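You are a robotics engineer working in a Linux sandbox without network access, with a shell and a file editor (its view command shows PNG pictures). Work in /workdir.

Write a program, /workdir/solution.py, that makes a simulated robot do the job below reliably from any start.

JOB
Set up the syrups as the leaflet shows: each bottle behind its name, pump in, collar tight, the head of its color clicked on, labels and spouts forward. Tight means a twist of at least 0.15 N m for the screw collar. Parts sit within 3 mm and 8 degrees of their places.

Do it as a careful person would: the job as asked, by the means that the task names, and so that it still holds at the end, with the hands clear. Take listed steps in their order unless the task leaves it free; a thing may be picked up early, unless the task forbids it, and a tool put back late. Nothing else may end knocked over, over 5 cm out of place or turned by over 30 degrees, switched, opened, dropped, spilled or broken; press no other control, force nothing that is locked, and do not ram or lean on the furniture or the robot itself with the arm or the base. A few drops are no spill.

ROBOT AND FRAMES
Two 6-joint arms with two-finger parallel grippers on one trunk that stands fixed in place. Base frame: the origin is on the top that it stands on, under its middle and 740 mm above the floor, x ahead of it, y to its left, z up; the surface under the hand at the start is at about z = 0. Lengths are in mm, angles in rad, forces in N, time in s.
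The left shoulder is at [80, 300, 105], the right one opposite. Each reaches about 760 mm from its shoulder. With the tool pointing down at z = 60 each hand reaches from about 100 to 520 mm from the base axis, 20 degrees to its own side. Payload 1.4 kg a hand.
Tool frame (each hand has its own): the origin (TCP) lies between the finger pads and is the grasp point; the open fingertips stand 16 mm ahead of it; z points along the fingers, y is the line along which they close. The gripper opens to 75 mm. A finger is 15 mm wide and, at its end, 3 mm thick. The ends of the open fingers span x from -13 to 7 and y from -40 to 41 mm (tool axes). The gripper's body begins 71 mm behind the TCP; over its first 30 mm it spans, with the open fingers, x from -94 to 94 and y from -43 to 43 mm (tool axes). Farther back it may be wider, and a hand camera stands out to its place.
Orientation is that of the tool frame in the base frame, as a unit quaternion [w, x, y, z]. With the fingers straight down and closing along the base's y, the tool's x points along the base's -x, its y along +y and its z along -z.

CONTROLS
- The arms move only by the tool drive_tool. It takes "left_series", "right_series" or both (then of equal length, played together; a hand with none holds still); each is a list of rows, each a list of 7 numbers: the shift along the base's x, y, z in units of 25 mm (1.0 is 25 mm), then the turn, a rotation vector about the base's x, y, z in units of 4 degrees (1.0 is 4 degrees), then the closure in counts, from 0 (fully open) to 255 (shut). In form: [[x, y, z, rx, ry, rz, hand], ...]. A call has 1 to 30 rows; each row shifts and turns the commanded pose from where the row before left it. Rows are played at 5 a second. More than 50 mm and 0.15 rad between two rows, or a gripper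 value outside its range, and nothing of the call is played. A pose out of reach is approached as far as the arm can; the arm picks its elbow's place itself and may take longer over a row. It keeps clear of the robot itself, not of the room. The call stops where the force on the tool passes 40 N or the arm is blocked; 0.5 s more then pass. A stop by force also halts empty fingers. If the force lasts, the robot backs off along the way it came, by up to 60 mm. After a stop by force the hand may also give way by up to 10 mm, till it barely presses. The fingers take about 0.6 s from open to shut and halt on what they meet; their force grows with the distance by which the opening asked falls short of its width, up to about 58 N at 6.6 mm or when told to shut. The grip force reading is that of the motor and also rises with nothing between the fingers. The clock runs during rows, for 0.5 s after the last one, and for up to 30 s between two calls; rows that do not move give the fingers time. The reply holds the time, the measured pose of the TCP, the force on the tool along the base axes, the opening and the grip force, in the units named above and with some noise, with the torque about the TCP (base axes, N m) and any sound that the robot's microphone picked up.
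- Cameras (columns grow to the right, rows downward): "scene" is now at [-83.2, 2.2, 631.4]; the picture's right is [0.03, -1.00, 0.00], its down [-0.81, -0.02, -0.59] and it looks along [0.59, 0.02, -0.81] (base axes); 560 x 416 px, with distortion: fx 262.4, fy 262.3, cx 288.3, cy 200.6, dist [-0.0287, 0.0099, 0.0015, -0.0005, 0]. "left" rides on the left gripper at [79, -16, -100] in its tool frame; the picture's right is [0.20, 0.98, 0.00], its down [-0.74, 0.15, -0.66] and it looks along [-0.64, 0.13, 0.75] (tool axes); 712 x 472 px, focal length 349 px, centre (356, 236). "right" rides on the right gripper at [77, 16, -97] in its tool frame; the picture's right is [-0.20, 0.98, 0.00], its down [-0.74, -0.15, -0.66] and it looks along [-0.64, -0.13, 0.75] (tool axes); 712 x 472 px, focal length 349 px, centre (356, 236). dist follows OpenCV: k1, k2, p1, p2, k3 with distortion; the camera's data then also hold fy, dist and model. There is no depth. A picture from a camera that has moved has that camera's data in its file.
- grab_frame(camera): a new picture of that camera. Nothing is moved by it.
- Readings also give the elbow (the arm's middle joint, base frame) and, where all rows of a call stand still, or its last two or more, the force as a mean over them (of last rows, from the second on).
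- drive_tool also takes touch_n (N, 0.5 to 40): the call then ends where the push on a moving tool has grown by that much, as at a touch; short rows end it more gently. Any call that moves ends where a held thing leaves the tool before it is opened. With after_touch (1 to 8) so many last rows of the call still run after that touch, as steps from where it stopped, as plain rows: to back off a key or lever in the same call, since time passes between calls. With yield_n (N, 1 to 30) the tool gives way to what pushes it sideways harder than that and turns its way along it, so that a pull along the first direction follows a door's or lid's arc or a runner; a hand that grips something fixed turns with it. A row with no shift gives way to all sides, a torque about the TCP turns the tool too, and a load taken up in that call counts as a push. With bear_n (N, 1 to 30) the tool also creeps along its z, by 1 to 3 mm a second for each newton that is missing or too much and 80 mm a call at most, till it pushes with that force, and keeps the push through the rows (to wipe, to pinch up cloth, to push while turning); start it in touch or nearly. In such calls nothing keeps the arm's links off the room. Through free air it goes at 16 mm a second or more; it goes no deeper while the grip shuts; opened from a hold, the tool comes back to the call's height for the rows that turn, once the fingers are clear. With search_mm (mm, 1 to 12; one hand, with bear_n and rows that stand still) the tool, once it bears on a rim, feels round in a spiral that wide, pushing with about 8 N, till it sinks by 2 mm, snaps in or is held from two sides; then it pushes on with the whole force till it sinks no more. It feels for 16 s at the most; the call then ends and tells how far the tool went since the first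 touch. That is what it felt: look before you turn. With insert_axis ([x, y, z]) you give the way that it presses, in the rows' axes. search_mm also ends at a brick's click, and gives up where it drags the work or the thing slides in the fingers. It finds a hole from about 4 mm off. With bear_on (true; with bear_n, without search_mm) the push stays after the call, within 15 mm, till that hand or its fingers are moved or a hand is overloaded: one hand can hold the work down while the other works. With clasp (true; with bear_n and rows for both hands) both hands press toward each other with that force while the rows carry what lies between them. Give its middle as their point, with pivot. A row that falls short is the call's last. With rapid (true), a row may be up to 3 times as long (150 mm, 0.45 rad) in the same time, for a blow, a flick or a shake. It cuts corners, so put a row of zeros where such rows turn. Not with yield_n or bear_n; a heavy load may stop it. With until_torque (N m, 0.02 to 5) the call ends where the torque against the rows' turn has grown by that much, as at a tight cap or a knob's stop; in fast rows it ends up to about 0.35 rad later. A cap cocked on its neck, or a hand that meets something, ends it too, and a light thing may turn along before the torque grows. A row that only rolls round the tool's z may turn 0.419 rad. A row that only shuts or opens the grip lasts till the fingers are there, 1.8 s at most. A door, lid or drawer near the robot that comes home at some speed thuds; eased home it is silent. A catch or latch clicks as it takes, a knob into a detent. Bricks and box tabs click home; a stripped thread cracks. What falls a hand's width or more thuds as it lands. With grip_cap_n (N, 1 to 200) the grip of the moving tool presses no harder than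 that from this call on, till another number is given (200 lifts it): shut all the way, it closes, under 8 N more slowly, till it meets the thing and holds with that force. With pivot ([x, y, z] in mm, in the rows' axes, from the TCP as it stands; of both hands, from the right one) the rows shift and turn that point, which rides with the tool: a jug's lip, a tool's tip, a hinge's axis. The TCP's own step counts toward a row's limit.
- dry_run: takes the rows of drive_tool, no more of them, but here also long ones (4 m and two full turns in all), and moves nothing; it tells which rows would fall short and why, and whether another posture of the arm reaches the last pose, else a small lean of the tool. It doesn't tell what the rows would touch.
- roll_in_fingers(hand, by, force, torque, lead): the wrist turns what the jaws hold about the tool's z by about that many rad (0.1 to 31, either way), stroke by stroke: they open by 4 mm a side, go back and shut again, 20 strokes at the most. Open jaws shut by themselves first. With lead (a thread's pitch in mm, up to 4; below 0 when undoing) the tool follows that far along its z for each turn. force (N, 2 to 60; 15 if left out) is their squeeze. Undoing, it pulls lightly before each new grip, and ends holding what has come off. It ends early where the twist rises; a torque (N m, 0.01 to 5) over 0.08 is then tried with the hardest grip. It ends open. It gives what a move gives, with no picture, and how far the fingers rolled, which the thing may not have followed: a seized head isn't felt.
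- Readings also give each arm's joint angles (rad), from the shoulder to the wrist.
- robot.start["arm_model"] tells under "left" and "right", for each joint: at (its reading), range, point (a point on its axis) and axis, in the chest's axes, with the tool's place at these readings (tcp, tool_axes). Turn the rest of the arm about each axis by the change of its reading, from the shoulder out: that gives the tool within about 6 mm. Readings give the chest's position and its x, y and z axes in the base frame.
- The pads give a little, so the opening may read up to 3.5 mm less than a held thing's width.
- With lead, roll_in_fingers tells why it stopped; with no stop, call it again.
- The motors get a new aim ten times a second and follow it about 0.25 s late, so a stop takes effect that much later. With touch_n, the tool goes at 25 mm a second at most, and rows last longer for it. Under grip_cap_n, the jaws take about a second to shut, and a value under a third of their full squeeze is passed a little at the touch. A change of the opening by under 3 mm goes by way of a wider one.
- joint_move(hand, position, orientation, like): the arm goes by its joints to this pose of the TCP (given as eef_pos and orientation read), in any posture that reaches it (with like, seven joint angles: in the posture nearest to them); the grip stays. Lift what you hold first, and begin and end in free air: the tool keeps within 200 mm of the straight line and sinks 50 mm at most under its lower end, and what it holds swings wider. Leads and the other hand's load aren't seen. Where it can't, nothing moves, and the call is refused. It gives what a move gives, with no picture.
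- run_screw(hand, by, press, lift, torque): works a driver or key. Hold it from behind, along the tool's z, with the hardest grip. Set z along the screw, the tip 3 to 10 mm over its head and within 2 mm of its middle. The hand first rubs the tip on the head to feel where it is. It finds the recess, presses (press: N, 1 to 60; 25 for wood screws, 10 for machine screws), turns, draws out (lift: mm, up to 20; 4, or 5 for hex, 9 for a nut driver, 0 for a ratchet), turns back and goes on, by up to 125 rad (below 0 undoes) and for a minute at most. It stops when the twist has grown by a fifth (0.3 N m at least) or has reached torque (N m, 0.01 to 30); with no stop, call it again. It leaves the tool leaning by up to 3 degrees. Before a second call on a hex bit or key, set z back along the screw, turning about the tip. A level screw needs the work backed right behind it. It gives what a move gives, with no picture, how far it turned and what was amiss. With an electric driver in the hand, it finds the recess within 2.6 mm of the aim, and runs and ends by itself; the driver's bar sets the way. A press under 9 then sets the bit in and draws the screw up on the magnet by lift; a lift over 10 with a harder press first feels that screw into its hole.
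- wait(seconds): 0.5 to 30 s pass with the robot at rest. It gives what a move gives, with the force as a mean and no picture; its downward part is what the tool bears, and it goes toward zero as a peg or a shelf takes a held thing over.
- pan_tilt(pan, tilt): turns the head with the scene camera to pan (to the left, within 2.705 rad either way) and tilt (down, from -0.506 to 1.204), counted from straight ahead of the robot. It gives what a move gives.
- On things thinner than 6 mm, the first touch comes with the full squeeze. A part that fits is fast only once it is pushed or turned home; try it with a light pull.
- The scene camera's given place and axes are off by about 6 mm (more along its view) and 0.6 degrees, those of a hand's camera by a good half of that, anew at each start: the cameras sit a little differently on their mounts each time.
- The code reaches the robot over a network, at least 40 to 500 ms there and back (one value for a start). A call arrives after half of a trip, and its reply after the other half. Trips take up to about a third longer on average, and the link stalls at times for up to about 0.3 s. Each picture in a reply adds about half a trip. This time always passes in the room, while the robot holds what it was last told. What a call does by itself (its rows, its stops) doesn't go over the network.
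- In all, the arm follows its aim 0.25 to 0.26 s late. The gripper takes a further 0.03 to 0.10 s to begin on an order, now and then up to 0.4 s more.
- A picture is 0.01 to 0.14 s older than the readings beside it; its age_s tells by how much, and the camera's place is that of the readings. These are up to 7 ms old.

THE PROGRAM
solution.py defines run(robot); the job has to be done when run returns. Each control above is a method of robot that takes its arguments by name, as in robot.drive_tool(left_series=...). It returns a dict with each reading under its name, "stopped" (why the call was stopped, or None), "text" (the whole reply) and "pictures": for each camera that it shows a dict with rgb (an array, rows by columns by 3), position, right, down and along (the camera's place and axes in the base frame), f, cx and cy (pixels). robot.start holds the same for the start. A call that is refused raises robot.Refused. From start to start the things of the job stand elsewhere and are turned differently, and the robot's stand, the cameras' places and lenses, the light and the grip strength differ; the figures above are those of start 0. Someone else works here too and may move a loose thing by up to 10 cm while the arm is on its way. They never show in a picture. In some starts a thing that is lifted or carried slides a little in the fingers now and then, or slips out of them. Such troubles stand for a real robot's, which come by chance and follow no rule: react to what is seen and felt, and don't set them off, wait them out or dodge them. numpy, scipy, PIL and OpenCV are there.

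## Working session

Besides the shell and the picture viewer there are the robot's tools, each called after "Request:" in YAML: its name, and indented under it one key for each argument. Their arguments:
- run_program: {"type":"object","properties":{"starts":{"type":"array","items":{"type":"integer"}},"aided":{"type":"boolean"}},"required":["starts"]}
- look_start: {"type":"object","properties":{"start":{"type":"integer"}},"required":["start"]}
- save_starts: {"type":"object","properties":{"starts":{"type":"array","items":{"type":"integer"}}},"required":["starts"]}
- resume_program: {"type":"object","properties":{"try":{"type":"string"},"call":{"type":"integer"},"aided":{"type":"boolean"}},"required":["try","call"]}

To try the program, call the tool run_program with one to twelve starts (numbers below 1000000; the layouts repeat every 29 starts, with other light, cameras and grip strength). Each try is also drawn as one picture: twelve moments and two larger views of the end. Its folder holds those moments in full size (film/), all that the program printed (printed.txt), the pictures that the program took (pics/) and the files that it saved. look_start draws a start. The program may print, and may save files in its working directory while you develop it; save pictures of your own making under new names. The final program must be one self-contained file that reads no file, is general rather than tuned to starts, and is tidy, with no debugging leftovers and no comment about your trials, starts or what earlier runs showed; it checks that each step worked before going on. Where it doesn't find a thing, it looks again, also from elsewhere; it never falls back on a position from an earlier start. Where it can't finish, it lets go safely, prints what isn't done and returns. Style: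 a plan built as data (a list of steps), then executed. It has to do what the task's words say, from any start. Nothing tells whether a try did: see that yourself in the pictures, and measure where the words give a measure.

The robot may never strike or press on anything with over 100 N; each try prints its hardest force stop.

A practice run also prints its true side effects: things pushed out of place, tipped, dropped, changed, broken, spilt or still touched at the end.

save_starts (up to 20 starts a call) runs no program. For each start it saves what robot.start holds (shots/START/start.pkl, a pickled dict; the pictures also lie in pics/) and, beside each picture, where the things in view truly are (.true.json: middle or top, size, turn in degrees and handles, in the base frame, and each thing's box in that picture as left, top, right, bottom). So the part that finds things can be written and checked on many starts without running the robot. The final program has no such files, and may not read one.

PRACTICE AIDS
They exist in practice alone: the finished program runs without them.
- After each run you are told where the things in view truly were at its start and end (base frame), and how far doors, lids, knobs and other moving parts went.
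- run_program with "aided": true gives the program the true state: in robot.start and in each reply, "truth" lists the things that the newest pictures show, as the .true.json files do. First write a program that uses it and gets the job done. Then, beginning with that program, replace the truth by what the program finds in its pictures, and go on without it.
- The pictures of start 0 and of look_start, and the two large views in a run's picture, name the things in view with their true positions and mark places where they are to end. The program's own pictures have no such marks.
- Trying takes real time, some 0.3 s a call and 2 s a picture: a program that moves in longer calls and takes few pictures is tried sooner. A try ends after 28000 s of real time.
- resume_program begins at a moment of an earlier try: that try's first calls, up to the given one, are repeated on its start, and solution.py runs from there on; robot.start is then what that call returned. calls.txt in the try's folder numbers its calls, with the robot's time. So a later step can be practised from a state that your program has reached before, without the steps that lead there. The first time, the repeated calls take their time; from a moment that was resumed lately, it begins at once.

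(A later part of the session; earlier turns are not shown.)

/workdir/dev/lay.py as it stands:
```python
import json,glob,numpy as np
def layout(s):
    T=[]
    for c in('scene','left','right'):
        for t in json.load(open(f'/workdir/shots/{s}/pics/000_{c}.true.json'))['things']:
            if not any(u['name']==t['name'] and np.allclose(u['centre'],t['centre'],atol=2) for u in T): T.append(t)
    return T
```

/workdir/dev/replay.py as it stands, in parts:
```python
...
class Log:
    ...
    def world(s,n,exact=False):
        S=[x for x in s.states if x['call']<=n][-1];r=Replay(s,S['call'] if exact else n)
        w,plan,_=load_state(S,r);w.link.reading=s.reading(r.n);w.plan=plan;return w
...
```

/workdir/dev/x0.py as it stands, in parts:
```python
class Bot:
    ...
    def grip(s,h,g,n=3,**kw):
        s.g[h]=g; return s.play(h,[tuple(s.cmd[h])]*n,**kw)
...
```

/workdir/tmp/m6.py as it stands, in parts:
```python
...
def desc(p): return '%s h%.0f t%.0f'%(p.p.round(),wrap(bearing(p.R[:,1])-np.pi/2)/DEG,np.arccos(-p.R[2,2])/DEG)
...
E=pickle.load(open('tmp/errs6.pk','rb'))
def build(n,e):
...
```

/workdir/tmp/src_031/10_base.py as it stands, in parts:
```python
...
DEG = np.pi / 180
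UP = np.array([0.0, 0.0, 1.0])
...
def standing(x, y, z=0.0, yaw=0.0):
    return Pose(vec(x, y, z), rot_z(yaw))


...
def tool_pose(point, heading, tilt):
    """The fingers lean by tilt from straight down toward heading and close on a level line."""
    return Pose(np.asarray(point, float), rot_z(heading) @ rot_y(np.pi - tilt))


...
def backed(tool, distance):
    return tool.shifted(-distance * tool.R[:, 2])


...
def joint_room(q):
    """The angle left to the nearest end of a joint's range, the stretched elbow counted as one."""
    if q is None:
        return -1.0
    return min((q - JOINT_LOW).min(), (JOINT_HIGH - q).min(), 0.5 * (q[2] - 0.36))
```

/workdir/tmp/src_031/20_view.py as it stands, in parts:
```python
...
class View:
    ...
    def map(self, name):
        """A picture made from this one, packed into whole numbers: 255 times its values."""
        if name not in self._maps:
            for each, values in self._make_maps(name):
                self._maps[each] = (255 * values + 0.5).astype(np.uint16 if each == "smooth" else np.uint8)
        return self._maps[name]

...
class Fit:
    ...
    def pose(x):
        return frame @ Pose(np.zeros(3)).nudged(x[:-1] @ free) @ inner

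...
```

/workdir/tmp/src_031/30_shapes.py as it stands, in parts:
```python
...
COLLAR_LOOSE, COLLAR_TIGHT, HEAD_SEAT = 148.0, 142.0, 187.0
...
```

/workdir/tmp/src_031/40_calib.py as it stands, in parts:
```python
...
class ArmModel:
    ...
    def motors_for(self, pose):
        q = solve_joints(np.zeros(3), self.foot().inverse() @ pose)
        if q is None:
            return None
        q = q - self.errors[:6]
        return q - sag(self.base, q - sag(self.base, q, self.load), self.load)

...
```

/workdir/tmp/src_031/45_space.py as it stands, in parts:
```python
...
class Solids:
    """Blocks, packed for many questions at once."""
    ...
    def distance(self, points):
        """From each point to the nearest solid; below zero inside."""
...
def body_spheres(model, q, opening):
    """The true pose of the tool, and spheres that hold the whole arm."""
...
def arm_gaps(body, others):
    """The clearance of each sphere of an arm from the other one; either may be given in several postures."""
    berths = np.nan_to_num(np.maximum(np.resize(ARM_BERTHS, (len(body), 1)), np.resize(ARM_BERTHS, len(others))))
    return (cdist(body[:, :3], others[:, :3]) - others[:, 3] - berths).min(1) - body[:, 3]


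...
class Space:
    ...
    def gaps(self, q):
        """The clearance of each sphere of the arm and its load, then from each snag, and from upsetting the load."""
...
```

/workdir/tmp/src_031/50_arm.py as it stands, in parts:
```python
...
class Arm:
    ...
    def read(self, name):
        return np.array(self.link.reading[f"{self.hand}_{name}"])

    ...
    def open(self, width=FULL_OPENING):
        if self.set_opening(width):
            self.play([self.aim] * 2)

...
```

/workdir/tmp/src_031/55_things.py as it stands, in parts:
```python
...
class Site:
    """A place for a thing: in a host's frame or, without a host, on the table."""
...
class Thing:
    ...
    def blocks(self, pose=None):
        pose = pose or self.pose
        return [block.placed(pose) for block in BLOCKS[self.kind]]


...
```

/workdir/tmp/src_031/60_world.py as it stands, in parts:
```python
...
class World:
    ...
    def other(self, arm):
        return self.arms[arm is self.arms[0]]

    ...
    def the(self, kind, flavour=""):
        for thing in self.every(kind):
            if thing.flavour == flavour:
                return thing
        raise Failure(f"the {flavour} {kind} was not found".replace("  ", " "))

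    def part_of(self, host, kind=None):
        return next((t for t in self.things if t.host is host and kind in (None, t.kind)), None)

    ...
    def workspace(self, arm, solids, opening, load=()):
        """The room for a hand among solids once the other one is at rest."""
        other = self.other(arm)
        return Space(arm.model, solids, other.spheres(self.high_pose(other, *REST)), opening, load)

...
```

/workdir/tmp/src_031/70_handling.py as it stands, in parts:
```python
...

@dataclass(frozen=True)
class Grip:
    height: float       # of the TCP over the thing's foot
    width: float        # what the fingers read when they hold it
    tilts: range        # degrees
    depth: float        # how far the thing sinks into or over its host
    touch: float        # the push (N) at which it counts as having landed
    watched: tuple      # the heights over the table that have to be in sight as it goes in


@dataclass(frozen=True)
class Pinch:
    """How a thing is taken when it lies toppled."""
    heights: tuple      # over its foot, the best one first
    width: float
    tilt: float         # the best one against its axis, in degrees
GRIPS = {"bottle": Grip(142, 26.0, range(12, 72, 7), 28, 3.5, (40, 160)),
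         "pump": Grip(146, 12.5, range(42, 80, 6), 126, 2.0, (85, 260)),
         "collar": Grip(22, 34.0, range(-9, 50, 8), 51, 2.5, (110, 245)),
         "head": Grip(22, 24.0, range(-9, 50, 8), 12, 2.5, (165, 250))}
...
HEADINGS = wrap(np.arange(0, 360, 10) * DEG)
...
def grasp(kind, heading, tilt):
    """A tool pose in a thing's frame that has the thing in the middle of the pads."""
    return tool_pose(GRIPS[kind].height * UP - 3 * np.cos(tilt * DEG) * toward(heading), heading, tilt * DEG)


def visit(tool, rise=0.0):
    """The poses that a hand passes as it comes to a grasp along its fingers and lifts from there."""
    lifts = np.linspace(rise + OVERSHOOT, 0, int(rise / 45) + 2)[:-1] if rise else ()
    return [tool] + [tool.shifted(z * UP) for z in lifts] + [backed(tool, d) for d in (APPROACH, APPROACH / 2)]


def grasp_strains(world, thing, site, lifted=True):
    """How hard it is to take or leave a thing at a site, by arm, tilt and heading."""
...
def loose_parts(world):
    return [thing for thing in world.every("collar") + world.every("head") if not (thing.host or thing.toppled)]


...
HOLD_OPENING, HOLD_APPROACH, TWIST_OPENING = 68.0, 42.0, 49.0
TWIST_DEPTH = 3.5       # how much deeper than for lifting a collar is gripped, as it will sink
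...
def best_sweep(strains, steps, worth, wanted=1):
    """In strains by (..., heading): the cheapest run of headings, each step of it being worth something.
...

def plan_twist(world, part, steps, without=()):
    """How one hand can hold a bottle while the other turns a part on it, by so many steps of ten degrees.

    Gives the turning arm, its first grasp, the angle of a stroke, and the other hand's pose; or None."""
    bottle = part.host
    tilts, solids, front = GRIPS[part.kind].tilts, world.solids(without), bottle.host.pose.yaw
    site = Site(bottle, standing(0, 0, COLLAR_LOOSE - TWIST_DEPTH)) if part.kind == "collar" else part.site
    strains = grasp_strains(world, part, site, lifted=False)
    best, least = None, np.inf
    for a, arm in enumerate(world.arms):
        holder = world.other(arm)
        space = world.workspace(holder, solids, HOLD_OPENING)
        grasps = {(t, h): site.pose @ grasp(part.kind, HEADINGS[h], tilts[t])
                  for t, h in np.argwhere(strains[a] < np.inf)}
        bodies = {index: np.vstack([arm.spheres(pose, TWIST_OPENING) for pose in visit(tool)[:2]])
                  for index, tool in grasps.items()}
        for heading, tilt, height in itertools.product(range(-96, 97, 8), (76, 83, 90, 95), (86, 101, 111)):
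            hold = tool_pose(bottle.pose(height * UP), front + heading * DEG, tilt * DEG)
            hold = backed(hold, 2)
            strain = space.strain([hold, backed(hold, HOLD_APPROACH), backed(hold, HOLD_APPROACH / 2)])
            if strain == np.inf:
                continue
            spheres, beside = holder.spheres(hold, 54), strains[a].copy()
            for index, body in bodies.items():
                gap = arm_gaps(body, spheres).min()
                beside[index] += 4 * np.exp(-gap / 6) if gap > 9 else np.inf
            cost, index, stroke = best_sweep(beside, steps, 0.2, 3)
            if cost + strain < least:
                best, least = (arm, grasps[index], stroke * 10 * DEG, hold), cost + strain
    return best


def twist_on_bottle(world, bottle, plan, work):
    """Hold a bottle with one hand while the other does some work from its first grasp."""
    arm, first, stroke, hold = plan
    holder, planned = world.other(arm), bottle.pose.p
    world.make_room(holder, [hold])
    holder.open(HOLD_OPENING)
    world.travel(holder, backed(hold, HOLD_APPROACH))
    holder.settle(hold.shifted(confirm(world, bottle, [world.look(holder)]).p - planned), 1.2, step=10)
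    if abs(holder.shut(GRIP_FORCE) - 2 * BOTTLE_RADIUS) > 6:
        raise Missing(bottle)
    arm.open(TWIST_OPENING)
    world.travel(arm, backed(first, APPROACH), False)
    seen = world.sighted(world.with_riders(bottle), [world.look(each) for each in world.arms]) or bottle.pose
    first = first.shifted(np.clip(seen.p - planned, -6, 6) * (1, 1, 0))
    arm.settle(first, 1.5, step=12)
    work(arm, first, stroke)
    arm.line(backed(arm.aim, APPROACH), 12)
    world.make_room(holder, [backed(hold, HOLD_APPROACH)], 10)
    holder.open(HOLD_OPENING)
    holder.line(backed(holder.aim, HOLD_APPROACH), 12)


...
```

```bash
cd /workdir && cat > tmp/m7.py <<'E'
exec(open('/workdir/tmp/m6.py').read().split("if __name__=='__main__'")[0])
from collections import Counter
for i in map(int,sys.argv[1:]):
    w=build(11,E[i]);bottle=w.the('bottle','lavender');part=w.part_of(bottle,'collar')
    tilts, solids, front = GRIPS[part.kind].tilts, w.solids(loose_parts(w)), bottle.host.pose.yaw
    site = Site(bottle, standing(0, 0, COLLAR_LOOSE - TWIST_DEPTH))
    strains = grasp_strains(w, part, site, lifted=False)
    print('case',i,bottle.pose.p.round(),'front',round(front/DEG),'grasps',np.isfinite(strains).sum((1,2)))
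    for a, arm in enumerate(w.arms):
        holder = w.other(arm)
        space = w.workspace(holder, solids, HOLD_OPENING)
        grasps = {(t, h): site.pose @ grasp(part.kind, HEADINGS[h], tilts[t]) for t, h in np.argwhere(strains[a] < np.inf)}
        print(' turner',arm.hand,sorted((round(HEADINGS[h]/DEG),tilts[t]) for t,h in grasps)[::3])
        bodies = {index: np.vstack([arm.spheres(pose, TWIST_OPENING) for pose in visit(tool)[:2]]) for index, tool in grasps.items()}
        rows=[]
        for heading, tilt, height in itertools.product(range(-120, 121, 4), (62,69,76, 83, 90, 95,100), (76,86, 101, 111)):
            hold = backed(tool_pose(bottle.pose(height * UP), front + heading * DEG, tilt * DEG),2)
            poses=[hold, backed(hold, HOLD_APPROACH), backed(hold, HOLD_APPROACH / 2)]
            qs=[holder.model.motors_for(p) for p in poses];room=min(joint_room(q) for q in qs)
            if room<-1*DEG: continue
            G=np.array([space.gaps(q) for q in qs]);g=G.min()
            if g<-6: continue
            spheres, beside = holder.spheres(hold, 54), strains[a].copy()
            for index, body in bodies.items():
                gap = arm_gaps(body, spheres).min()
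                beside[index] += 4 * np.exp(-gap / 6) if gap > 9 else np.inf
            cost, index, stroke = best_sweep(beside, -12, 0.2, 3)
            rows.append((round(min(room/DEG-3.5,g),1),heading,tilt,height,round(room/DEG,1),round(float(g),1),np.unravel_index(G.argmin(),G.shape)[1].item(),round(float(cost),1),int(stroke)))
        rows.sort(reverse=True)
        for r in [r for r in rows if r[-1]][:7]: print('    ',*r)
        print('    no stroke:',[tuple(map(float,r[:6])) for r in rows if not r[-1]][:3],flush=True)
E
(timeout 200 python tmp/m7.py 0 6 8 > tmp/o0.txt 2>&1 &) ; timeout 200 python tmp/m7.py 1 21 14 > tmp/o1.txt 2>&1; sleep 3; cat tmp/o0.txt tmp/o1.txt; grep -n "HOLD_APPROACH\b.*=\|HOLD_OPENING.*=" src/*
```

```text
case 0 [ 265. -267.   16.] front 0 grasps [ 0 30]
 turner left []
    no stroke: [(4.4, 44.0, 62.0, 111.0, 13.9, 4.4), (4.3, 48.0, 62.0, 111.0, 9.3, 4.3), (4.3, 44.0, 62.0, 101.0, 16.0, 4.3)]
 turner right [(-30, 31), (-20, 23), (-20, 47), (-10, 39), (0, 31), (10, 23), (10, 47), (20, 39), (30, 31), (40, 31)]
     -1.8 -20 100 111 9.5 -1.8 20 1.5 -4
     -2.7 -16 100 111 6.7 -2.7 52 1.5 -3
     -5.5 -24 100 111 11.0 -5.5 26 1.3 -4
    no stroke: [(-5.0, -24.0, 76.0, 111.0, 24.4, -5.0)]
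case 6 [ 273. -269.   16.] front 0 grasps [ 0 29]
 turner left []
    no stroke: [(4.4, 44.0, 62.0, 111.0, 10.3, 4.4), (4.3, 44.0, 62.0, 101.0, 12.4, 4.3), (4.3, 40.0, 62.0, 111.0, 14.8, 4.3)]
 turner right [(-30, 31), (-20, 31), (-10, 23), (-10, 47), (0, 39), (10, 31), (20, 23), (20, 47), (30, 39), (40, 39)]
     -1.5 -16 95 101 10.2 -1.5 56 7.9 -1
     -1.7 -20 95 101 14.6 -1.7 20 1.3 -3
     -1.9 -20 100 111 11.1 -1.9 20 1.6 -4
     -2.9 -16 100 111 8.3 -2.9 52 7.8 -1
     -5.4 -24 95 101 19.2 -5.4 26 1.3 -3
     -5.5 -24 100 111 12.6 -5.5 26 1.5 -4
     -5.6 -24 90 86 19.1 -5.6 26 1.3 -3
    no stroke: [(-1.5, -16.0, 95.0, 111.0, 10.2, -1.5), (-1.7, -20.0, 95.0, 111.0, 14.6, -1.7), (-2.8, -24.0, 76.0, 111.0, 23.9, -2.8)]
case 8 [ 276. -281.   16.] front 0 grasps [ 0 27]
 turner left []
    no stroke: [(4.7, 36.0, 69.0, 111.0, 14.9, 4.7), (4.7, 36.0, 62.0, 111.0, 24.2, 4.7), (4.6, 40.0, 69.0, 111.0, 13.3, 4.6)]
 turner right [(-30, 39), (-20, 39), (-10, 31), (0, 23), (0, 47), (10, 39), (20, 31), (30, 31), (40, 31)]
     -1.6 -20 95 101 14.7 -1.6 20 1.3 -3
     -1.8 -20 100 111 11.4 -1.8 20 1.4 -3
     -2.1 -20 90 101 14.5 -2.1 56 2.0 -3
     -2.1 -20 90 86 14.5 -2.1 56 1.5 -3
     -5.4 -24 95 101 19.3 -5.4 26 1.2 -3
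     -5.5 -24 100 111 12.8 -5.5 26 1.4 -4
     -5.5 -24 90 86 19.2 -5.5 26 1.1 -3
    no stroke: [(-1.4, -16.0, 95.0, 111.0, 10.2, -1.4), (-1.7, -20.0, 95.0, 111.0, 14.7, -1.7), (-2.1, -20.0, 90.0, 111.0, 14.6, -2.1)]
case 1 [ 274. -264.   16.] front 0 grasps [ 0 33]
 turner left []
    no stroke: [(5.2, -8.0, 62.0, 111.0, 23.0, 5.2), (5.1, -12.0, 69.0, 111.0, 18.0, 5.1), (4.7, 40.0, 69.0, 111.0, 11.3, 4.7)]
 turner right [(-30, 31), (-20, 23), (-20, 47), (-10, 39), (0, 31), (10, 23), (10, 47), (20, 39), (30, 31), (40, 23), (40, 47)]
     -3.7 -16 95 101 11.6 -3.7 56 1.3 -6
     -3.9 -20 95 101 16.1 -3.9 56 1.0 -6
     -5.3 -20 90 101 16.0 -5.3 56 1.9 -3
     -5.3 -24 95 101 20.7 -5.3 26 1.1 -4
     -5.4 -24 95 111 20.7 -5.4 26 8.4 -1
     -5.6 -24 90 101 20.7 -5.6 26 1.5 -3
     -5.9 -16 100 111 9.0 -5.9 56 1.4 -6
    no stroke: [(0.9, -16.0, 95.0, 111.0, 11.6, 0.9), (-1.6, -20.0, 95.0, 111.0, 16.1, -1.6), (-2.6, -12.0, 95.0, 111.0, 7.3, -2.6)]
case 21 [ 255. -277.   16.] front 0 grasps [ 0 28]
 turner left []
    no stroke: [(4.5, 40.0, 62.0, 111.0, 13.9, 4.5), (4.4, 44.0, 62.0, 111.0, 9.3, 4.4), (4.4, 40.0, 62.0, 101.0, 16.0, 4.4)]
 turner right [(-30, 31), (-20, 31), (-10, 23), (-10, 47), (0, 39), (10, 31), (20, 23), (20, 47), (30, 47), (40, 47)]
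    no stroke: []
case 14 [ 289. -282.   16.] front 0 grasps [ 0 30]
 turner left []
    no stroke: [(4.8, 32.0, 69.0, 111.0, 14.5, 4.8), (4.7, 32.0, 69.0, 101.0, 14.5, 4.7), (4.7, 32.0, 62.0, 111.0, 24.1, 4.7)]
 turner right [(-30, 31), (-20, 23), (-20, 47), (-10, 39), (0, 31), (10, 23), (10, 47), (20, 39), (30, 31), (40, 31)]
     -0.3 -16 90 101 9.0 -0.3 56 4.9 -2
     -1.6 -20 90 86 13.5 -1.6 20 4.3 -2
     -1.7 -20 95 101 13.7 -1.7 20 1.4 -3
     -1.8 -20 90 101 13.6 -1.8 20 4.9 -2
     -1.9 -20 100 111 14.9 -1.9 20 1.6 -3
     -1.9 -20 83 86 15.3 -1.9 20 8.0 -1
     -2.6 -20 83 76 15.3 -2.6 28 4.7 -2
    no stroke: [(-0.1, -16.0, 95.0, 111.0, 9.2, -0.1), (-0.3, -16.0, 90.0, 111.0, 9.0, -0.3), (-0.4, -20.0, 83.0, 111.0, 15.3, -0.4)]
src/70_handling.py:481:HOLD_OPENING, HOLD_APPROACH, TWIST_OPENING = 68.0, 42.0, 49.0
```

```bash
cd /workdir && grep -n "fixed" src/*.py; grep -n "def make_room" -A32 src/60_world.py;  grep -n "def travel" -A36 src/60_world.py; grep -n "def workspace" -A14 src/60_world.py; grep -n "BOTTLE_RADIUS.*=" src/*; grep -n "HOLD_OPENING" src/*; sed -n 1,40p src/60_world.py
```

```text
src/60_world.py:25:        self.fixed = [drum(50, 0, 80), drum(35, 80, 300, -30), box((-400, -35), (-90, 90), (0, 700))]
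src/60_world.py:28:            self.fixed += [box((x - 40, x + 40), (y - 103, y + 103), (0, 62)), drum(55, 0, 130, x, y),
src/60_world.py:54:        return Solids(self.fixed + self.unseen + blocks + list(more))
src/60_world.py:187:                        (14, 12, 9, 6, 4, 3, 2), Solids(self.fixed).hide, Pose(view.camera.p))
src/80_job.py:64:    later.fixed = world.fixed + [block.placed(cup_site(rack, slot).pose) for slot in range(4)
102:    def make_room(self, arm, poses, margin=20):
103-        """Send the other arm to rest if it is too near some poses, or if the two would cross."""
104-        other = self.other(arm)
105-        crossed = arm.side * (other.pose.p - poses[0].p)[1] > CROSSING
106-        if crossed or arm_gaps(np.vstack([arm.spheres(pose) for pose in poses]), other.spheres()).min() < margin:
107-            self.park(other, False)
108-
109-    def park(self, arm, may_send_away=True):
110-        bottle = self.part_of(arm, "bottle")
111-        rest = (45, 340, tilt_against(bottle.local.inverse()) / DEG, 0) if bottle else REST
112-        self.travel(arm, self.high_pose(arm, *rest) or self.high_pose(arm, *REST), may_send_away)
113-
114-    @staticmethod
115-    def high_pose(arm, angle, distance, tilt, heading):
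116-        point = arm.model.base * (1, 1, 0) + distance * toward(arm.side * angle * DEG) + SAFE_HEIGHT * UP
117-        return leaned_to_reach(arm.model, tool_pose(point, arm.side * (angle + heading) * DEG, tilt * DEG))
118-
119-    # ---- looking
120-
121-    def look(self, arm):
122-        view = arm.look()
123-        view.arms = np.vstack([self.other(arm).spheres(), arm.spheres()[-UPPER_ARM_SPHERES:]])
124-        return view
125-
126-    def overview(self):
127-        picture = self.link.call("grab_frame", camera="scene")["pictures"]["scene"]
128-        view = View(picture, self.head_camera_error @ read_camera(picture))
129-        view.arms = np.vstack([arm.spheres() for arm in self.arms])
130-        return view
131-
132-    def aim_camera(self, arm, marks, subjects, liked, keep_off=()):
133-        """Take a hand to where its camera has some marks in plain sight.
134-
92:    def travel(self, arm, pose, may_send_away=True):
93-        """Take a hand to a pose, sending the other one off if need be."""
94-        if may_send_away:
95-            self.make_room(arm, [pose], 8)
96-            if self.fly(arm, pose):
97-                return
98-            self.park(self.other(arm), False)
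99-        if not self.fly(arm, pose):
100-            raise Failure(f"the {arm.hand} arm has no free way")
101-
102-    def make_room(self, arm, poses, margin=20):
103-        """Send the other arm to rest if it is too near some poses, or if the two would cross."""
104-        other = self.other(arm)
105-        crossed = arm.side * (other.pose.p - poses[0].p)[1] > CROSSING
106-        if crossed or arm_gaps(np.vstack([arm.spheres(pose) for pose in poses]), other.spheres()).min() < margin:
107-            self.park(other, False)
108-
109-    def park(self, arm, may_send_away=True):
110-        bottle = self.part_of(arm, "bottle")
111-        rest = (45, 340, tilt_against(bottle.local.inverse()) / DEG, 0) if bottle else REST
112-        self.travel(arm, self.high_pose(arm, *rest) or self.high_pose(arm, *REST), may_send_away)
113-
114-    @staticmethod
115-    def high_pose(arm, angle, distance, tilt, heading):
116-        point = arm.model.base * (1, 1, 0) + distance * toward(arm.side * angle * DEG) + SAFE_HEIGHT * UP
117-        return leaned_to_reach(arm.model, tool_pose(point, arm.side * (angle + heading) * DEG, tilt * DEG))
118-
119-    # ---- looking
120-
121-    def look(self, arm):
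122-        view = arm.look()
123-        view.arms = np.vstack([self.other(arm).spheres(), arm.spheres()[-UPPER_ARM_SPHERES:]])
124-        return view
125-
126-    def overview(self):
127-        picture = self.link.call("grab_frame", camera="scene")["pictures"]["scene"]
128-        view = View(picture, self.head_camera_error @ read_camera(picture))
64:    def workspace(self, arm, solids, opening, load=()):
65-        """The room for a hand among solids once the other one is at rest."""
66-        other = self.other(arm)
67-        return Space(arm.model, solids, other.spheres(self.high_pose(other, *REST)), opening, load)
68-
69-    # ---- moving about
70-
71-    def fly(self, arm, pose, effort=2500):
72-        """Take a hand to a pose, and back again if it catches on something. Gives whether there was a way."""
73-        space, goal = self.space(arm), arm.model.motors_for(pose)
74-        if joint_room(goal) < 0:
75-            return False
76-        if joint_distance(goal, arm.aimed) < 1:
77-            return True
78-        route = space.route(arm.aimed, goal, effort)
src/30_shapes.py:9:BOTTLE_RADIUS, BOTTLE_HEIGHT, NECK_RADIUS = 26.0, 155.0, 14.0
src/70_handling.py:481:HOLD_OPENING, HOLD_APPROACH, TWIST_OPENING = 68.0, 42.0, 49.0
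src/70_handling.py:541:        space = world.workspace(holder, solids, HOLD_OPENING)
src/70_handling.py:567:    holder.open(HOLD_OPENING)
src/70_handling.py:580:    holder.open(HOLD_OPENING)
# ------------------------------------------------------------------- world

SAFE_HEIGHT = 235.0
UNSEEN = [box((100, 900), (-900, 900), (0, 180)), box((480, 900), (-900, 900), (0, 280))]
THINGS_IN_ALL = 19
CROSSING = 40.0     # how far a hand may pass the other one toward that one's side
# Poses of the left hand above everything, mirrored for the right one:
# bearing and distance from the arm's base, tilt, and heading counted from that bearing.
REST = (65, 270, 0, 0)
SURVEY = ((40, 390, 0, -85), (55, 220, 0, -105), (30, 170, 0, 0), (5, 200, 0, 80), (-50, 230, 0, 105),
          (-52, 400, 0, 75), (-48, 400, 28, 30), (-40, 420, 58, 10), (-62, 380, 0, -75),
          (-15, 340, 0, -90), (0, 340, 48, -20), (-60, 330, 62, 45), (-50, 150, 0, -10), (-10, 160, 0, -10))
# For the search: the grid's step, and the yaws to try in degrees.
SEARCHES = {"bottle": (7, [0]), "collar": (6, [0]), "head": (6, [0]), "rack": (10, range(-24, 25, 4)),
            "stand": (10, range(-50, 51, 5)), "leaflet": (12, range(-18, 19, 3))}


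class World:
    """The arms and what is known of the things round them."""

    def __init__(self, robot):
        self.link = Link(robot)
        self.arms = [Arm(self.link, hand) for hand in ("left", "right")]
        self.things = []
        self.fixed = [drum(50, 0, 80), drum(35, 80, 300, -30), box((-400, -35), (-90, 90), (0, 700))]
        for arm in self.arms:
            x, y, _ = arm.model.base
            self.fixed += [box((x - 40, x + 40), (y - 103, y + 103), (0, 62)), drum(55, 0, 130, x, y),
                           box((-900, 900), sorted((700 * arm.side, 900 * arm.side)), (0, 900))]
        self.unseen = UNSEEN
        self.head_camera_error = Pose(np.zeros(3))
        self.open_views = {}

    def other(self, arm):
        return self.arms[arm is self.arms[0]]

    def every(self, kind):
        return [thing for thing in self.things if thing.kind == kind]

    def the(self, kind, flavour=""):
```

```bash
cd /workdir && cat > tmp/m8.py <<'E'
exec(open('/workdir/tmp/m6.py').read().split("if __name__=='__main__'")[0])
for i,opts in ((1,[(-16,95,101),(-20,95,101)]),(0,[(-20,100,111),(-16,100,111),(-20,95,101)]),(21,[(-20,100,111),(-20,95,101),(-20,90,86)])):
    w=build(11,E[i]);bottle=w.the('bottle','lavender');holder=w.arms[0];solids=w.solids(loose_parts(w));front=bottle.host.pose.yaw
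    print(i,[(t.kind,t.pose.p[:2].round().tolist()) for t in w.things if t.host is None])
    space=w.workspace(holder,solids,62)
    for heading,tilt,height in opts:
        hold = backed(tool_pose(bottle.pose(height * UP), front + heading * DEG, tilt * DEG),2)
        for d in (0,21,32,42):
            q=holder.model.motors_for(backed(hold,d));G=space.gaps(q);tool,body=body_spheres(holder.model,q,62)
            out=[]
            for k in np.argsort(G)[:3]:
                s=body[k] if k<58 else None
                if s is None: out.append((int(k),round(float(G[k]),1)));continue
                ds={f'fixed{j}':Solids([b]).distance(s[None,:3])[0] for j,b in enumerate(w.fixed)}
                ds.update({str(t):Solids(t.blocks(t.pose)).distance(s[None,:3])[0] for t in w.things if t not in loose_parts(w)})
                n=min(ds,key=ds.get);out.append((int(k),round(float(G[k]),1),s[:3].round().tolist(),n,round(float(ds[n]-s[3]),1),round(float(arm_gaps(body,space.others)[k]),1)))
            print('  ',heading,tilt,height,d,'room',round(joint_room(q)/DEG),out[:2])
E
timeout 100 python tmp/m8.py
```

```text
1 [('rack', [274.0, -144.0]), ('leaflet', [436.0, -112.0]), ('stand', [409.0, -446.0]), ('head', [175.0, -157.0]), ('head', [125.0, -20.0]), ('head', [170.0, -259.0]), ('head', [148.0, -108.0])]
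   -16 95 101 0 room 16 [(56, 0.4, [171.0, -258.0, 22.0], 'rack', 26.8, 75.0), (4, 1.5, [286.0, -234.0, 122.0], 'lavender bottle', 1.5, 180.8)]
   -16 95 101 21 room 14 [(56, -1.7, [151.0, -252.0, 20.0], 'fixed7', 26.0, 65.7), (0, 3.1, [274.0, -231.0, 120.0], 'lavender bottle', 3.1, 171.9)]
   -16 95 101 32 room 13 [(56, -2.8, [141.0, -249.0, 19.0], 'fixed7', 18.3, 61.9), (52, 5.3, [75.0, -207.0, 149.0], 'fixed7', 8.3, 29.9)]
   -16 95 101 42 room 12 [(56, -3.7, [131.0, -246.0, 18.0], 'fixed6', 8.9, 59.3), (63, 5.2)]
   -20 95 101 0 room 20 [(56, 0.3, [172.0, -251.0, 22.0], 'rack', 25.8, 78.7), (20, 1.4, [255.0, -216.0, 123.0], 'mint bottle', 1.4, 154.9)]
   -20 95 101 21 room 18 [(56, -1.8, [153.0, -244.0, 20.0], 'fixed6', 30.5, 70.8), (0, 3.1, [276.0, -231.0, 120.0], 'lavender bottle', 3.1, 174.0)]
   -20 95 101 32 room 17 [(56, -2.9, [142.0, -240.0, 19.0], 'fixed6', 20.2, 67.8), (0, 7.7, [266.0, -228.0, 119.0], 'lavender bottle', 7.7, 165.9)]
   -20 95 101 42 room 16 [(56, -3.9, [133.0, -236.0, 18.0], 'fixed6', 10.7, 65.9), (63, 8.7)]
0 [('rack', [265.0, -147.0]), ('leaflet', [426.0, -116.0]), ('stand', [400.0, -450.0]), ('head', [166.0, -160.0]), ('head', [116.0, -23.0]), ('head', [161.0, -263.0]), ('head', [139.0, -112.0])]
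   -20 100 111 0 room 17 [(20, 1.2, [246.0, -219.0, 130.0], 'mint bottle', 1.2, 152.2), (4, 1.8, [279.0, -238.0, 132.0], 'lavender bottle', 1.8, 180.1)]
   -20 100 111 21 room 14 [(56, 3.0, [149.0, -248.0, 25.0], 'fixed7', 26.3, 68.1), (0, 3.3, [267.0, -235.0, 129.0], 'lavender bottle', 3.3, 171.6)]
   -20 100 111 32 room 11 [(56, 1.0, [139.0, -245.0, 23.0], 'fixed6', 17.1, 65.4), (63, 7.6)]
   -20 100 111 42 room 9 [(56, -0.9, [130.0, -241.0, 21.0], 'fixed6', 7.8, 63.7), (63, 2.0)]
   -16 100 111 0 room 16 [(52, -0.9, [95.0, -219.0, 146.0], 'fixed7', 2.1, 24.2), (4, 1.8, [276.0, -237.0, 132.0], 'lavender bottle', 1.8, 178.5)]
   -16 100 111 21 room 11 [(52, -2.7, [75.0, -213.0, 143.0], 'fixed7', 0.3, 26.8), (51, 2.7, [108.0, -223.0, 149.0], 'fixed7', 5.7, 24.9)]
   -16 100 111 32 room 9 [(52, -1.6, [65.0, -210.0, 141.0], 'fixed7', 1.4, 29.8), (51, -0.4, [98.0, -220.0, 147.0], 'fixed7', 2.6, 24.2)]
   -16 100 111 42 room 7 [(51, -2.1, [88.0, -217.0, 145.0], 'fixed7', 0.9, 24.6), (56, -1.8, [128.0, -251.0, 21.0], 'fixed6', 6.2, 57.5)]
   -20 95 101 0 room 19 [(20, 1.4, [246.0, -219.0, 123.0], 'mint bottle', 1.4, 151.3), (4, 1.5, [278.0, -239.0, 122.0], 'lavender bottle', 1.5, 179.0)]
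   -20 95 101 21 room 17 [(0, 3.1, [267.0, -235.0, 120.0], 'lavender bottle', 3.1, 170.4), (2, 3.4, [266.0, -235.0, 127.0], 'lavender bottle', 3.4, 170.6)]
   -20 95 101 32 room 16 [(56, 0.5, [130.0, -242.0, 25.0], 'fixed6', 8.5, 61.5), (0, 7.8, [257.0, -231.0, 119.0], 'lavender bottle', 7.8, 162.3)]
   -20 95 101 42 room 15 [(56, -8.9, [121.0, -238.0, 24.0], 'fixed6', -0.9, 59.8), (55, -0.2, [122.0, -218.0, 54.0], 'fixed6', 2.8, 61.5)]
21 [('rack', [255.0, -157.0]), ('leaflet', [416.0, -126.0]), ('stand', [390.0, -460.0]), ('head', [156.0, -170.0]), ('head', [106.0, -33.0]), ('head', [151.0, -272.0]), ('head', [129.0, -122.0])]
   -20 100 111 0 room 22 [(52, -1.2, [89.0, -217.0, 147.0], 'fixed7', 1.8, 25.6), (20, 1.0, [236.0, -229.0, 131.0], 'mint bottle', 1.0, 147.7)]
   -20 100 111 21 room 18 [(52, -0.3, [69.0, -210.0, 143.0], 'fixed7', 2.7, 28.6), (51, 0.7, [102.0, -222.0, 149.0], 'fixed7', 3.7, 25.8)]
   -20 100 111 32 room 16 [(63, -4.0), (64, -3.9)]
   -20 100 111 42 room 14 [(63, -9.5), (64, -8.9)]
   -20 95 101 0 room 21 [(20, 1.2, [236.0, -229.0, 124.0], 'mint bottle', 1.2, 146.8), (52, 1.5, [90.0, -218.0, 152.0], 'fixed7', 4.5, 25.0)]
   -20 95 101 21 room 19 [(56, 1.9, [135.0, -256.0, 24.0], 'fixed7', 10.1, 62.8), (63, 2.2)]
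   -20 95 101 32 room 18 [(56, -5.1, [125.0, -253.0, 23.0], 'fixed6', 2.9, 59.4), (63, -3.6)]
   -20 95 101 42 room 17 [(56, -14.5, [116.0, -249.0, 22.0], 'fixed6', -6.5, 57.1), (55, -10.3, [112.0, -228.0, 54.0], 'fixed6', -7.3, 54.3)]
   -20 90 86 0 room 21 [(56, -1.9, [147.0, -261.0, 20.0], 'fixed7', 18.9, 71.0), (20, 1.3, [236.0, -229.0, 112.0], 'mint bottle', 1.3, 146.1)]
   -20 90 86 21 room 19 [(56, -3.0, [128.0, -254.0, 20.0], 'fixed7', 5.0, 62.3), (52, 2.8, [74.0, -212.0, 152.0], 'fixed7', 5.8, 26.5)]
   -20 90 86 32 room 18 [(56, -12.8, [117.0, -250.0, 20.0], 'fixed6', -4.8, 58.9), (55, -5.9, [116.0, -229.0, 52.0], 'fixed6', -2.9, 55.6)]
   -20 90 86 42 room 17 [(56, -22.3, [108.0, -246.0, 20.0], 'fixed6', -14.3, 56.7), (55, -15.4, [107.0, -226.0, 52.0], 'fixed6', -12.4, 54.0)]
```

```bash
cd /workdir && ls runs | awk -F start '{ if ($2 % 29 == 11) print $0 }'; ls runs/031_start591 runs/031_start591/film
```

```text
023_start40
031_start591
runs/031_start591:
calls.txt
film
film.png
pics
printed.txt
solution.py

runs/031_start591/film:
00_0s.png
01_88s.png
02_256s.png
03_451s.png
04_691s.png
05_918s.png
06_1097s.png
07_1579s.png
08_1590s.png
09_1725s.png
10_1835s.png
11_2020s.png
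```

```bash
cd /workdir && cat dev/tools.py | head -20; python - <<'E'
import re
p='src/70_handling.py';s=open(p).read()
s=s.replace('''HOLD_OPENING, HOLD_APPROACH, TWIST_OPENING = 68.0, 42.0, 49.0
''','''@dataclass(frozen=True)
class SideGrip:
    """How a hand comes to hold a bottle from the side."""
    opening: float
    approach: float
    headings: range     # degrees from the rack's front
    tilts: tuple
    heights: tuple


ROOMY_GRIP = SideGrip(68.0, 42.0, range(-96, 97, 8), (76, 83, 90, 95), (86, 101, 111))
CRAMPED_GRIPS = [SideGrip(63.0, approach, range(-40, 41, 2), (83, 90, 93, 96, 99), (86, 94, 99, 104, 109))
                 for approach in (42.0, 32.0, 24.0)]
TWIST_OPENING = 49.0
''')
s=s.replace('''def plan_twist(world, part, steps, without=()):
    """How one hand can hold a bottle while the other turns a part on it, by so many steps of ten degrees.

    Gives the turning arm, its first grasp, the angle of a stroke, and the other hand's pose; or None."""
''','''def plan_twist(world, part, steps, without=(), grip=ROOMY_GRIP):
    """How one hand can hold a bottle while the other turns a part on it, by so many steps of ten degrees.

    Gives the turning arm, its first grasp, the angle of a stroke, and the other hand's pose and grip; or None."""
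''')
s=s.replace("space = world.workspace(holder, solids, HOLD_OPENING)","space = world.workspace(holder, solids, grip.opening)")
s=s.replace("itertools.product(range(-96, 97, 8), (76, 83, 90, 95), (86, 101, 111)):","itertools.product(grip.headings, grip.tilts, grip.heights):")
s=s.replace("stroke * 10 * DEG, hold), cost + strain","stroke * 10 * DEG, hold, grip), cost + strain")
s=s.replace("arm, first, stroke, hold = plan","arm, first, stroke, hold, grip = plan")
s=s.replace("HOLD_APPROACH","grip.approach").replace("HOLD_OPENING","grip.opening")
open(p,'w').write(s)
E
sed -n 474,502p src/70_handling.py; cat dev/mk.py
```

```text
import pickle,glob,sys,time,json
for f in sorted(glob.glob('/workdir/src/[1-9]*.py')): exec(compile(open(f).read(),f,'exec'))
np.set_printoptions(precision=2,suppress=True,linewidth=220)
def bright(v,g=1.5): return (255*np.clip(v.rgb*(g/255),0,1)**.8).astype(np.uint8)
def overlay(v,items,S=1,crop=None,g=1.5,mask=False):
    im=bright(v,g)
    if mask: im[cv2.Canny((v.map('open')*255).astype(np.uint8),50,100)>0]=(255,0,0)
    im=cv2.resize(im,None,fx=S,fy=S,interpolation=cv2.INTER_CUBIC);P=[]
    for shape,pose in items:
        px=shape_pixels(v,shape,pose);P.append(px); f,a,w,s=match_edges(v,shape,pose,2)
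        for p,ww,ss in zip(px,w,s):
            if abs(p).max()<3000: cv2.circle(im,tuple(((p+.5)*S*8-4).astype(int)),8 if S>1 else 5,(0,255,255) if ww>.1 else (255,0,255) if ss else (90,90,255),-1,cv2.LINE_AA,3)
    if crop:
        c=np.clip(np.median(np.vstack(P),0),crop,np.array(v.rgb.shape[1::-1])-crop); im=im[int((c[1]-crop[1])*S):int((c[1]+crop[1])*S),int((c[0]-crop[0])*S):int((c[0]+crop[0])*S)]
    return np.ascontiguousarray(im[::-1,::-1]) if v.tool is not None else im
def tile(rows,f='/workdir/tmp/a.png'):
    def pad(i,h,w): return np.pad(i,((0,h-i.shape[0]),(0,w-i.shape[1]),(0,0)))
    R=[np.hstack([pad(i,max(j.shape[0] for j in r),i.shape[1]+2) for i in r]) for r in rows if r]
    cv2.imwrite(f,np.vstack([pad(r,r.shape[0]+2,max(j.shape[1] for j in R)) for r in R])[...,::-1])
def fit_free(make,x0,sig,views,reaches=(8,5,3,2,2),hidden=None):
    raise Failure(f"no hand can bring the {things[0]} to its place")


# ----------------------------------------------------------------- turning

FREE_THREAD, WHOLE_THREAD = 660 * DEG, 1250 * DEG     # a collar turns at least and at most so far
SPIN_GRIP, TWIST_GRIP, TIGHT_TWIST = 22.0, 35.0, 0.28
@dataclass(frozen=True)
class SideGrip:
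    """How a hand comes to hold a bottle from the side."""
    opening: float
    approach: float
    headings: range     # degrees from the rack's front
    tilts: tuple
    heights: tuple


ROOMY_GRIP = SideGrip(68.0, 42.0, range(-96, 97, 8), (76, 83, 90, 95), (86, 101, 111))
CRAMPED_GRIPS = [SideGrip(63.0, approach, range(-40, 41, 2), (83, 90, 93, 96, 99), (86, 94, 99, 104, 109))
                 for approach in (42.0, 32.0, 24.0)]
TWIST_OPENING = 49.0
TWIST_DEPTH = 3.5       # how much deeper than for lifting a collar is gripped, as it will sink


def steps_for(angle):
    return int(np.sign(angle) * min(np.ceil(abs(angle) / (10 * DEG)), 14))


def best_sweep(strains, steps, worth, wanted=1):
import sys,glob,pickle,base64,zlib
src=''.join(open(f).read() for f in sorted(glob.glob('/workdir/src/*.py')))
if sys.argv[1:]!=['final']:
    src+='\n'+open('/workdir/dev/spy.py').read()+open('/workdir/dev/full.py').read()
    src+='BUILT=%d\n'%__import__('time').time()
    if len(sys.argv)>2:
        exec(open('/workdir/dev/tools.py').read())
        S=[r for n,k,r in load(sys.argv[1]) if n=='state' and r['call']==int(sys.argv[2])][-1]
        src+='RESUME=%r\nSTEPS=%s\n'%(base64.b64encode(zlib.compress(pickle.dumps(S))),sys.argv[3] if len(sys.argv)>3 else 99)
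open('/workdir/solution.py','w').write(src)
```

```bash
cd /workdir && cat > tmp/m9.py <<'E'
exec(open('/workdir/tmp/m6.py').read().split("if __name__=='__main__'")[0])
for i in map(int,sys.argv[1:]):
    w=build(11,E[i]);c=w.part_of(w.the('bottle','lavender'),'collar');out=[]
    for g in CRAMPED_GRIPS:
        t=time.time();p=plan_twist(w,c,-12,loose_parts(w),g)
        out.append(p and (desc(p[1])[-8:],round(p[2]/DEG),desc(p[3])[-15:]))
    print(i,E[i][1].round(),out,'%.1f'%(time.time()-t),flush=True)
E
(timeout 200 python tmp/m9.py 0 4 6 8 10 14 > tmp/o0.txt 2>&1 &) ; timeout 200 python tmp/m9.py 22 1 3 7 17 21 > tmp/o1.txt 2>&1; sleep 2; cat tmp/o0.txt tmp/o1.txt; sed -n 80,120p dev/mock.py
```

```text
0 [-15.   3.] [None, (' h40 t39', -30, ' 120.] h-20 t96'), (' h40 t39', -30, ' 120.] h-18 t96')] 1.4
4 [-13.  11.] [None, (' h40 t31', -30, ' 120.] h-18 t93'), (' h40 t31', -30, ' 120.] h-18 t93')] 1.5
6 [-8.  1.] [(' h30 t31', -30, ' 125.] h-20 t99'), (' h30 t31', -30, ' 120.] h-20 t99'), (' h30 t31', -30, ' 120.] h-20 t99')] 1.8
8 [ -4. -11.] [(' h40 t39', -30, ' 120.] h-20 t96'), (' h40 t39', -30, ' 120.] h-20 t96'), (' h40 t39', -30, ' 120.] h-20 t96')] 1.4
10 [ 0. 10.] [None, (' h40 t31', -30, ' 120.] h-16 t93'), (' h40 t31', -30, ' 120.] h-16 t93')] 2.0
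22 [-14.   1.] [(' h30 t31', -30, ' 120.] h-20 t99'), (' h30 t31', -30, ' 120.] h-20 t99'), (' h30 t31', -30, ' 120.] h-20 t99')] 1.7
1 [-6.  6.] [(' h40 t31', -30, ' 125.] h-18 t96'), (' h40 t31', -30, ' 120.] h-18 t93'), (' h40 t31', -30, ' 120.] h-18 t93')] 2.0
3 [-8. -2.] [(' h40 t39', -30, ' 125.] h-20 t96'), (' h40 t39', -30, ' 120.] h-18 t96'), (' h40 t39', -30, ' 120.] h-20 t96')] 1.2
7 [-1. -9.] [(' h40 t39', -30, ' 120.] h-20 t93'), (' h40 t39', -30, ' 120.] h-20 t93'), (' h40 t39', -30, ' 120.] h-20 t93')] 1.4
17 [-7. -5.] [(' h30 t31', -30, ' 125.] h-20 t99'), (' h30 t31', -30, ' 125.] h-20 t99'), (' h30 t31', -30, ' 125.] h-20 t99')] 1.3
21 [-25.  -7.] [None, None, (' h40 t39', -30, ' 120.] h-20 t96')] 1.2
    g.update(confirm=lambda w,t,v:t.pose,measure_hold=lambda *a:None,measure_site=lambda w,s,v:s.pose,lower=lower,press_home=lambda *a:True,holds=lambda *a:True,height_over_seat=lambda *a:0,screw_down=screw,take=take_,let_go=let_go_,TRIES=2)
    t=time.time();run(fake);print('START',n,'clock %.0f'%fake.t,'calls',fake.calls,'pics',fake.pics,'cpu %.0f'%(time.time()-t))
if __name__=='__main__':
    for n in map(int,sys.argv[1:]):
        try: mock(n)
        except Exception: traceback.print_exc(file=sys.stdout)
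```

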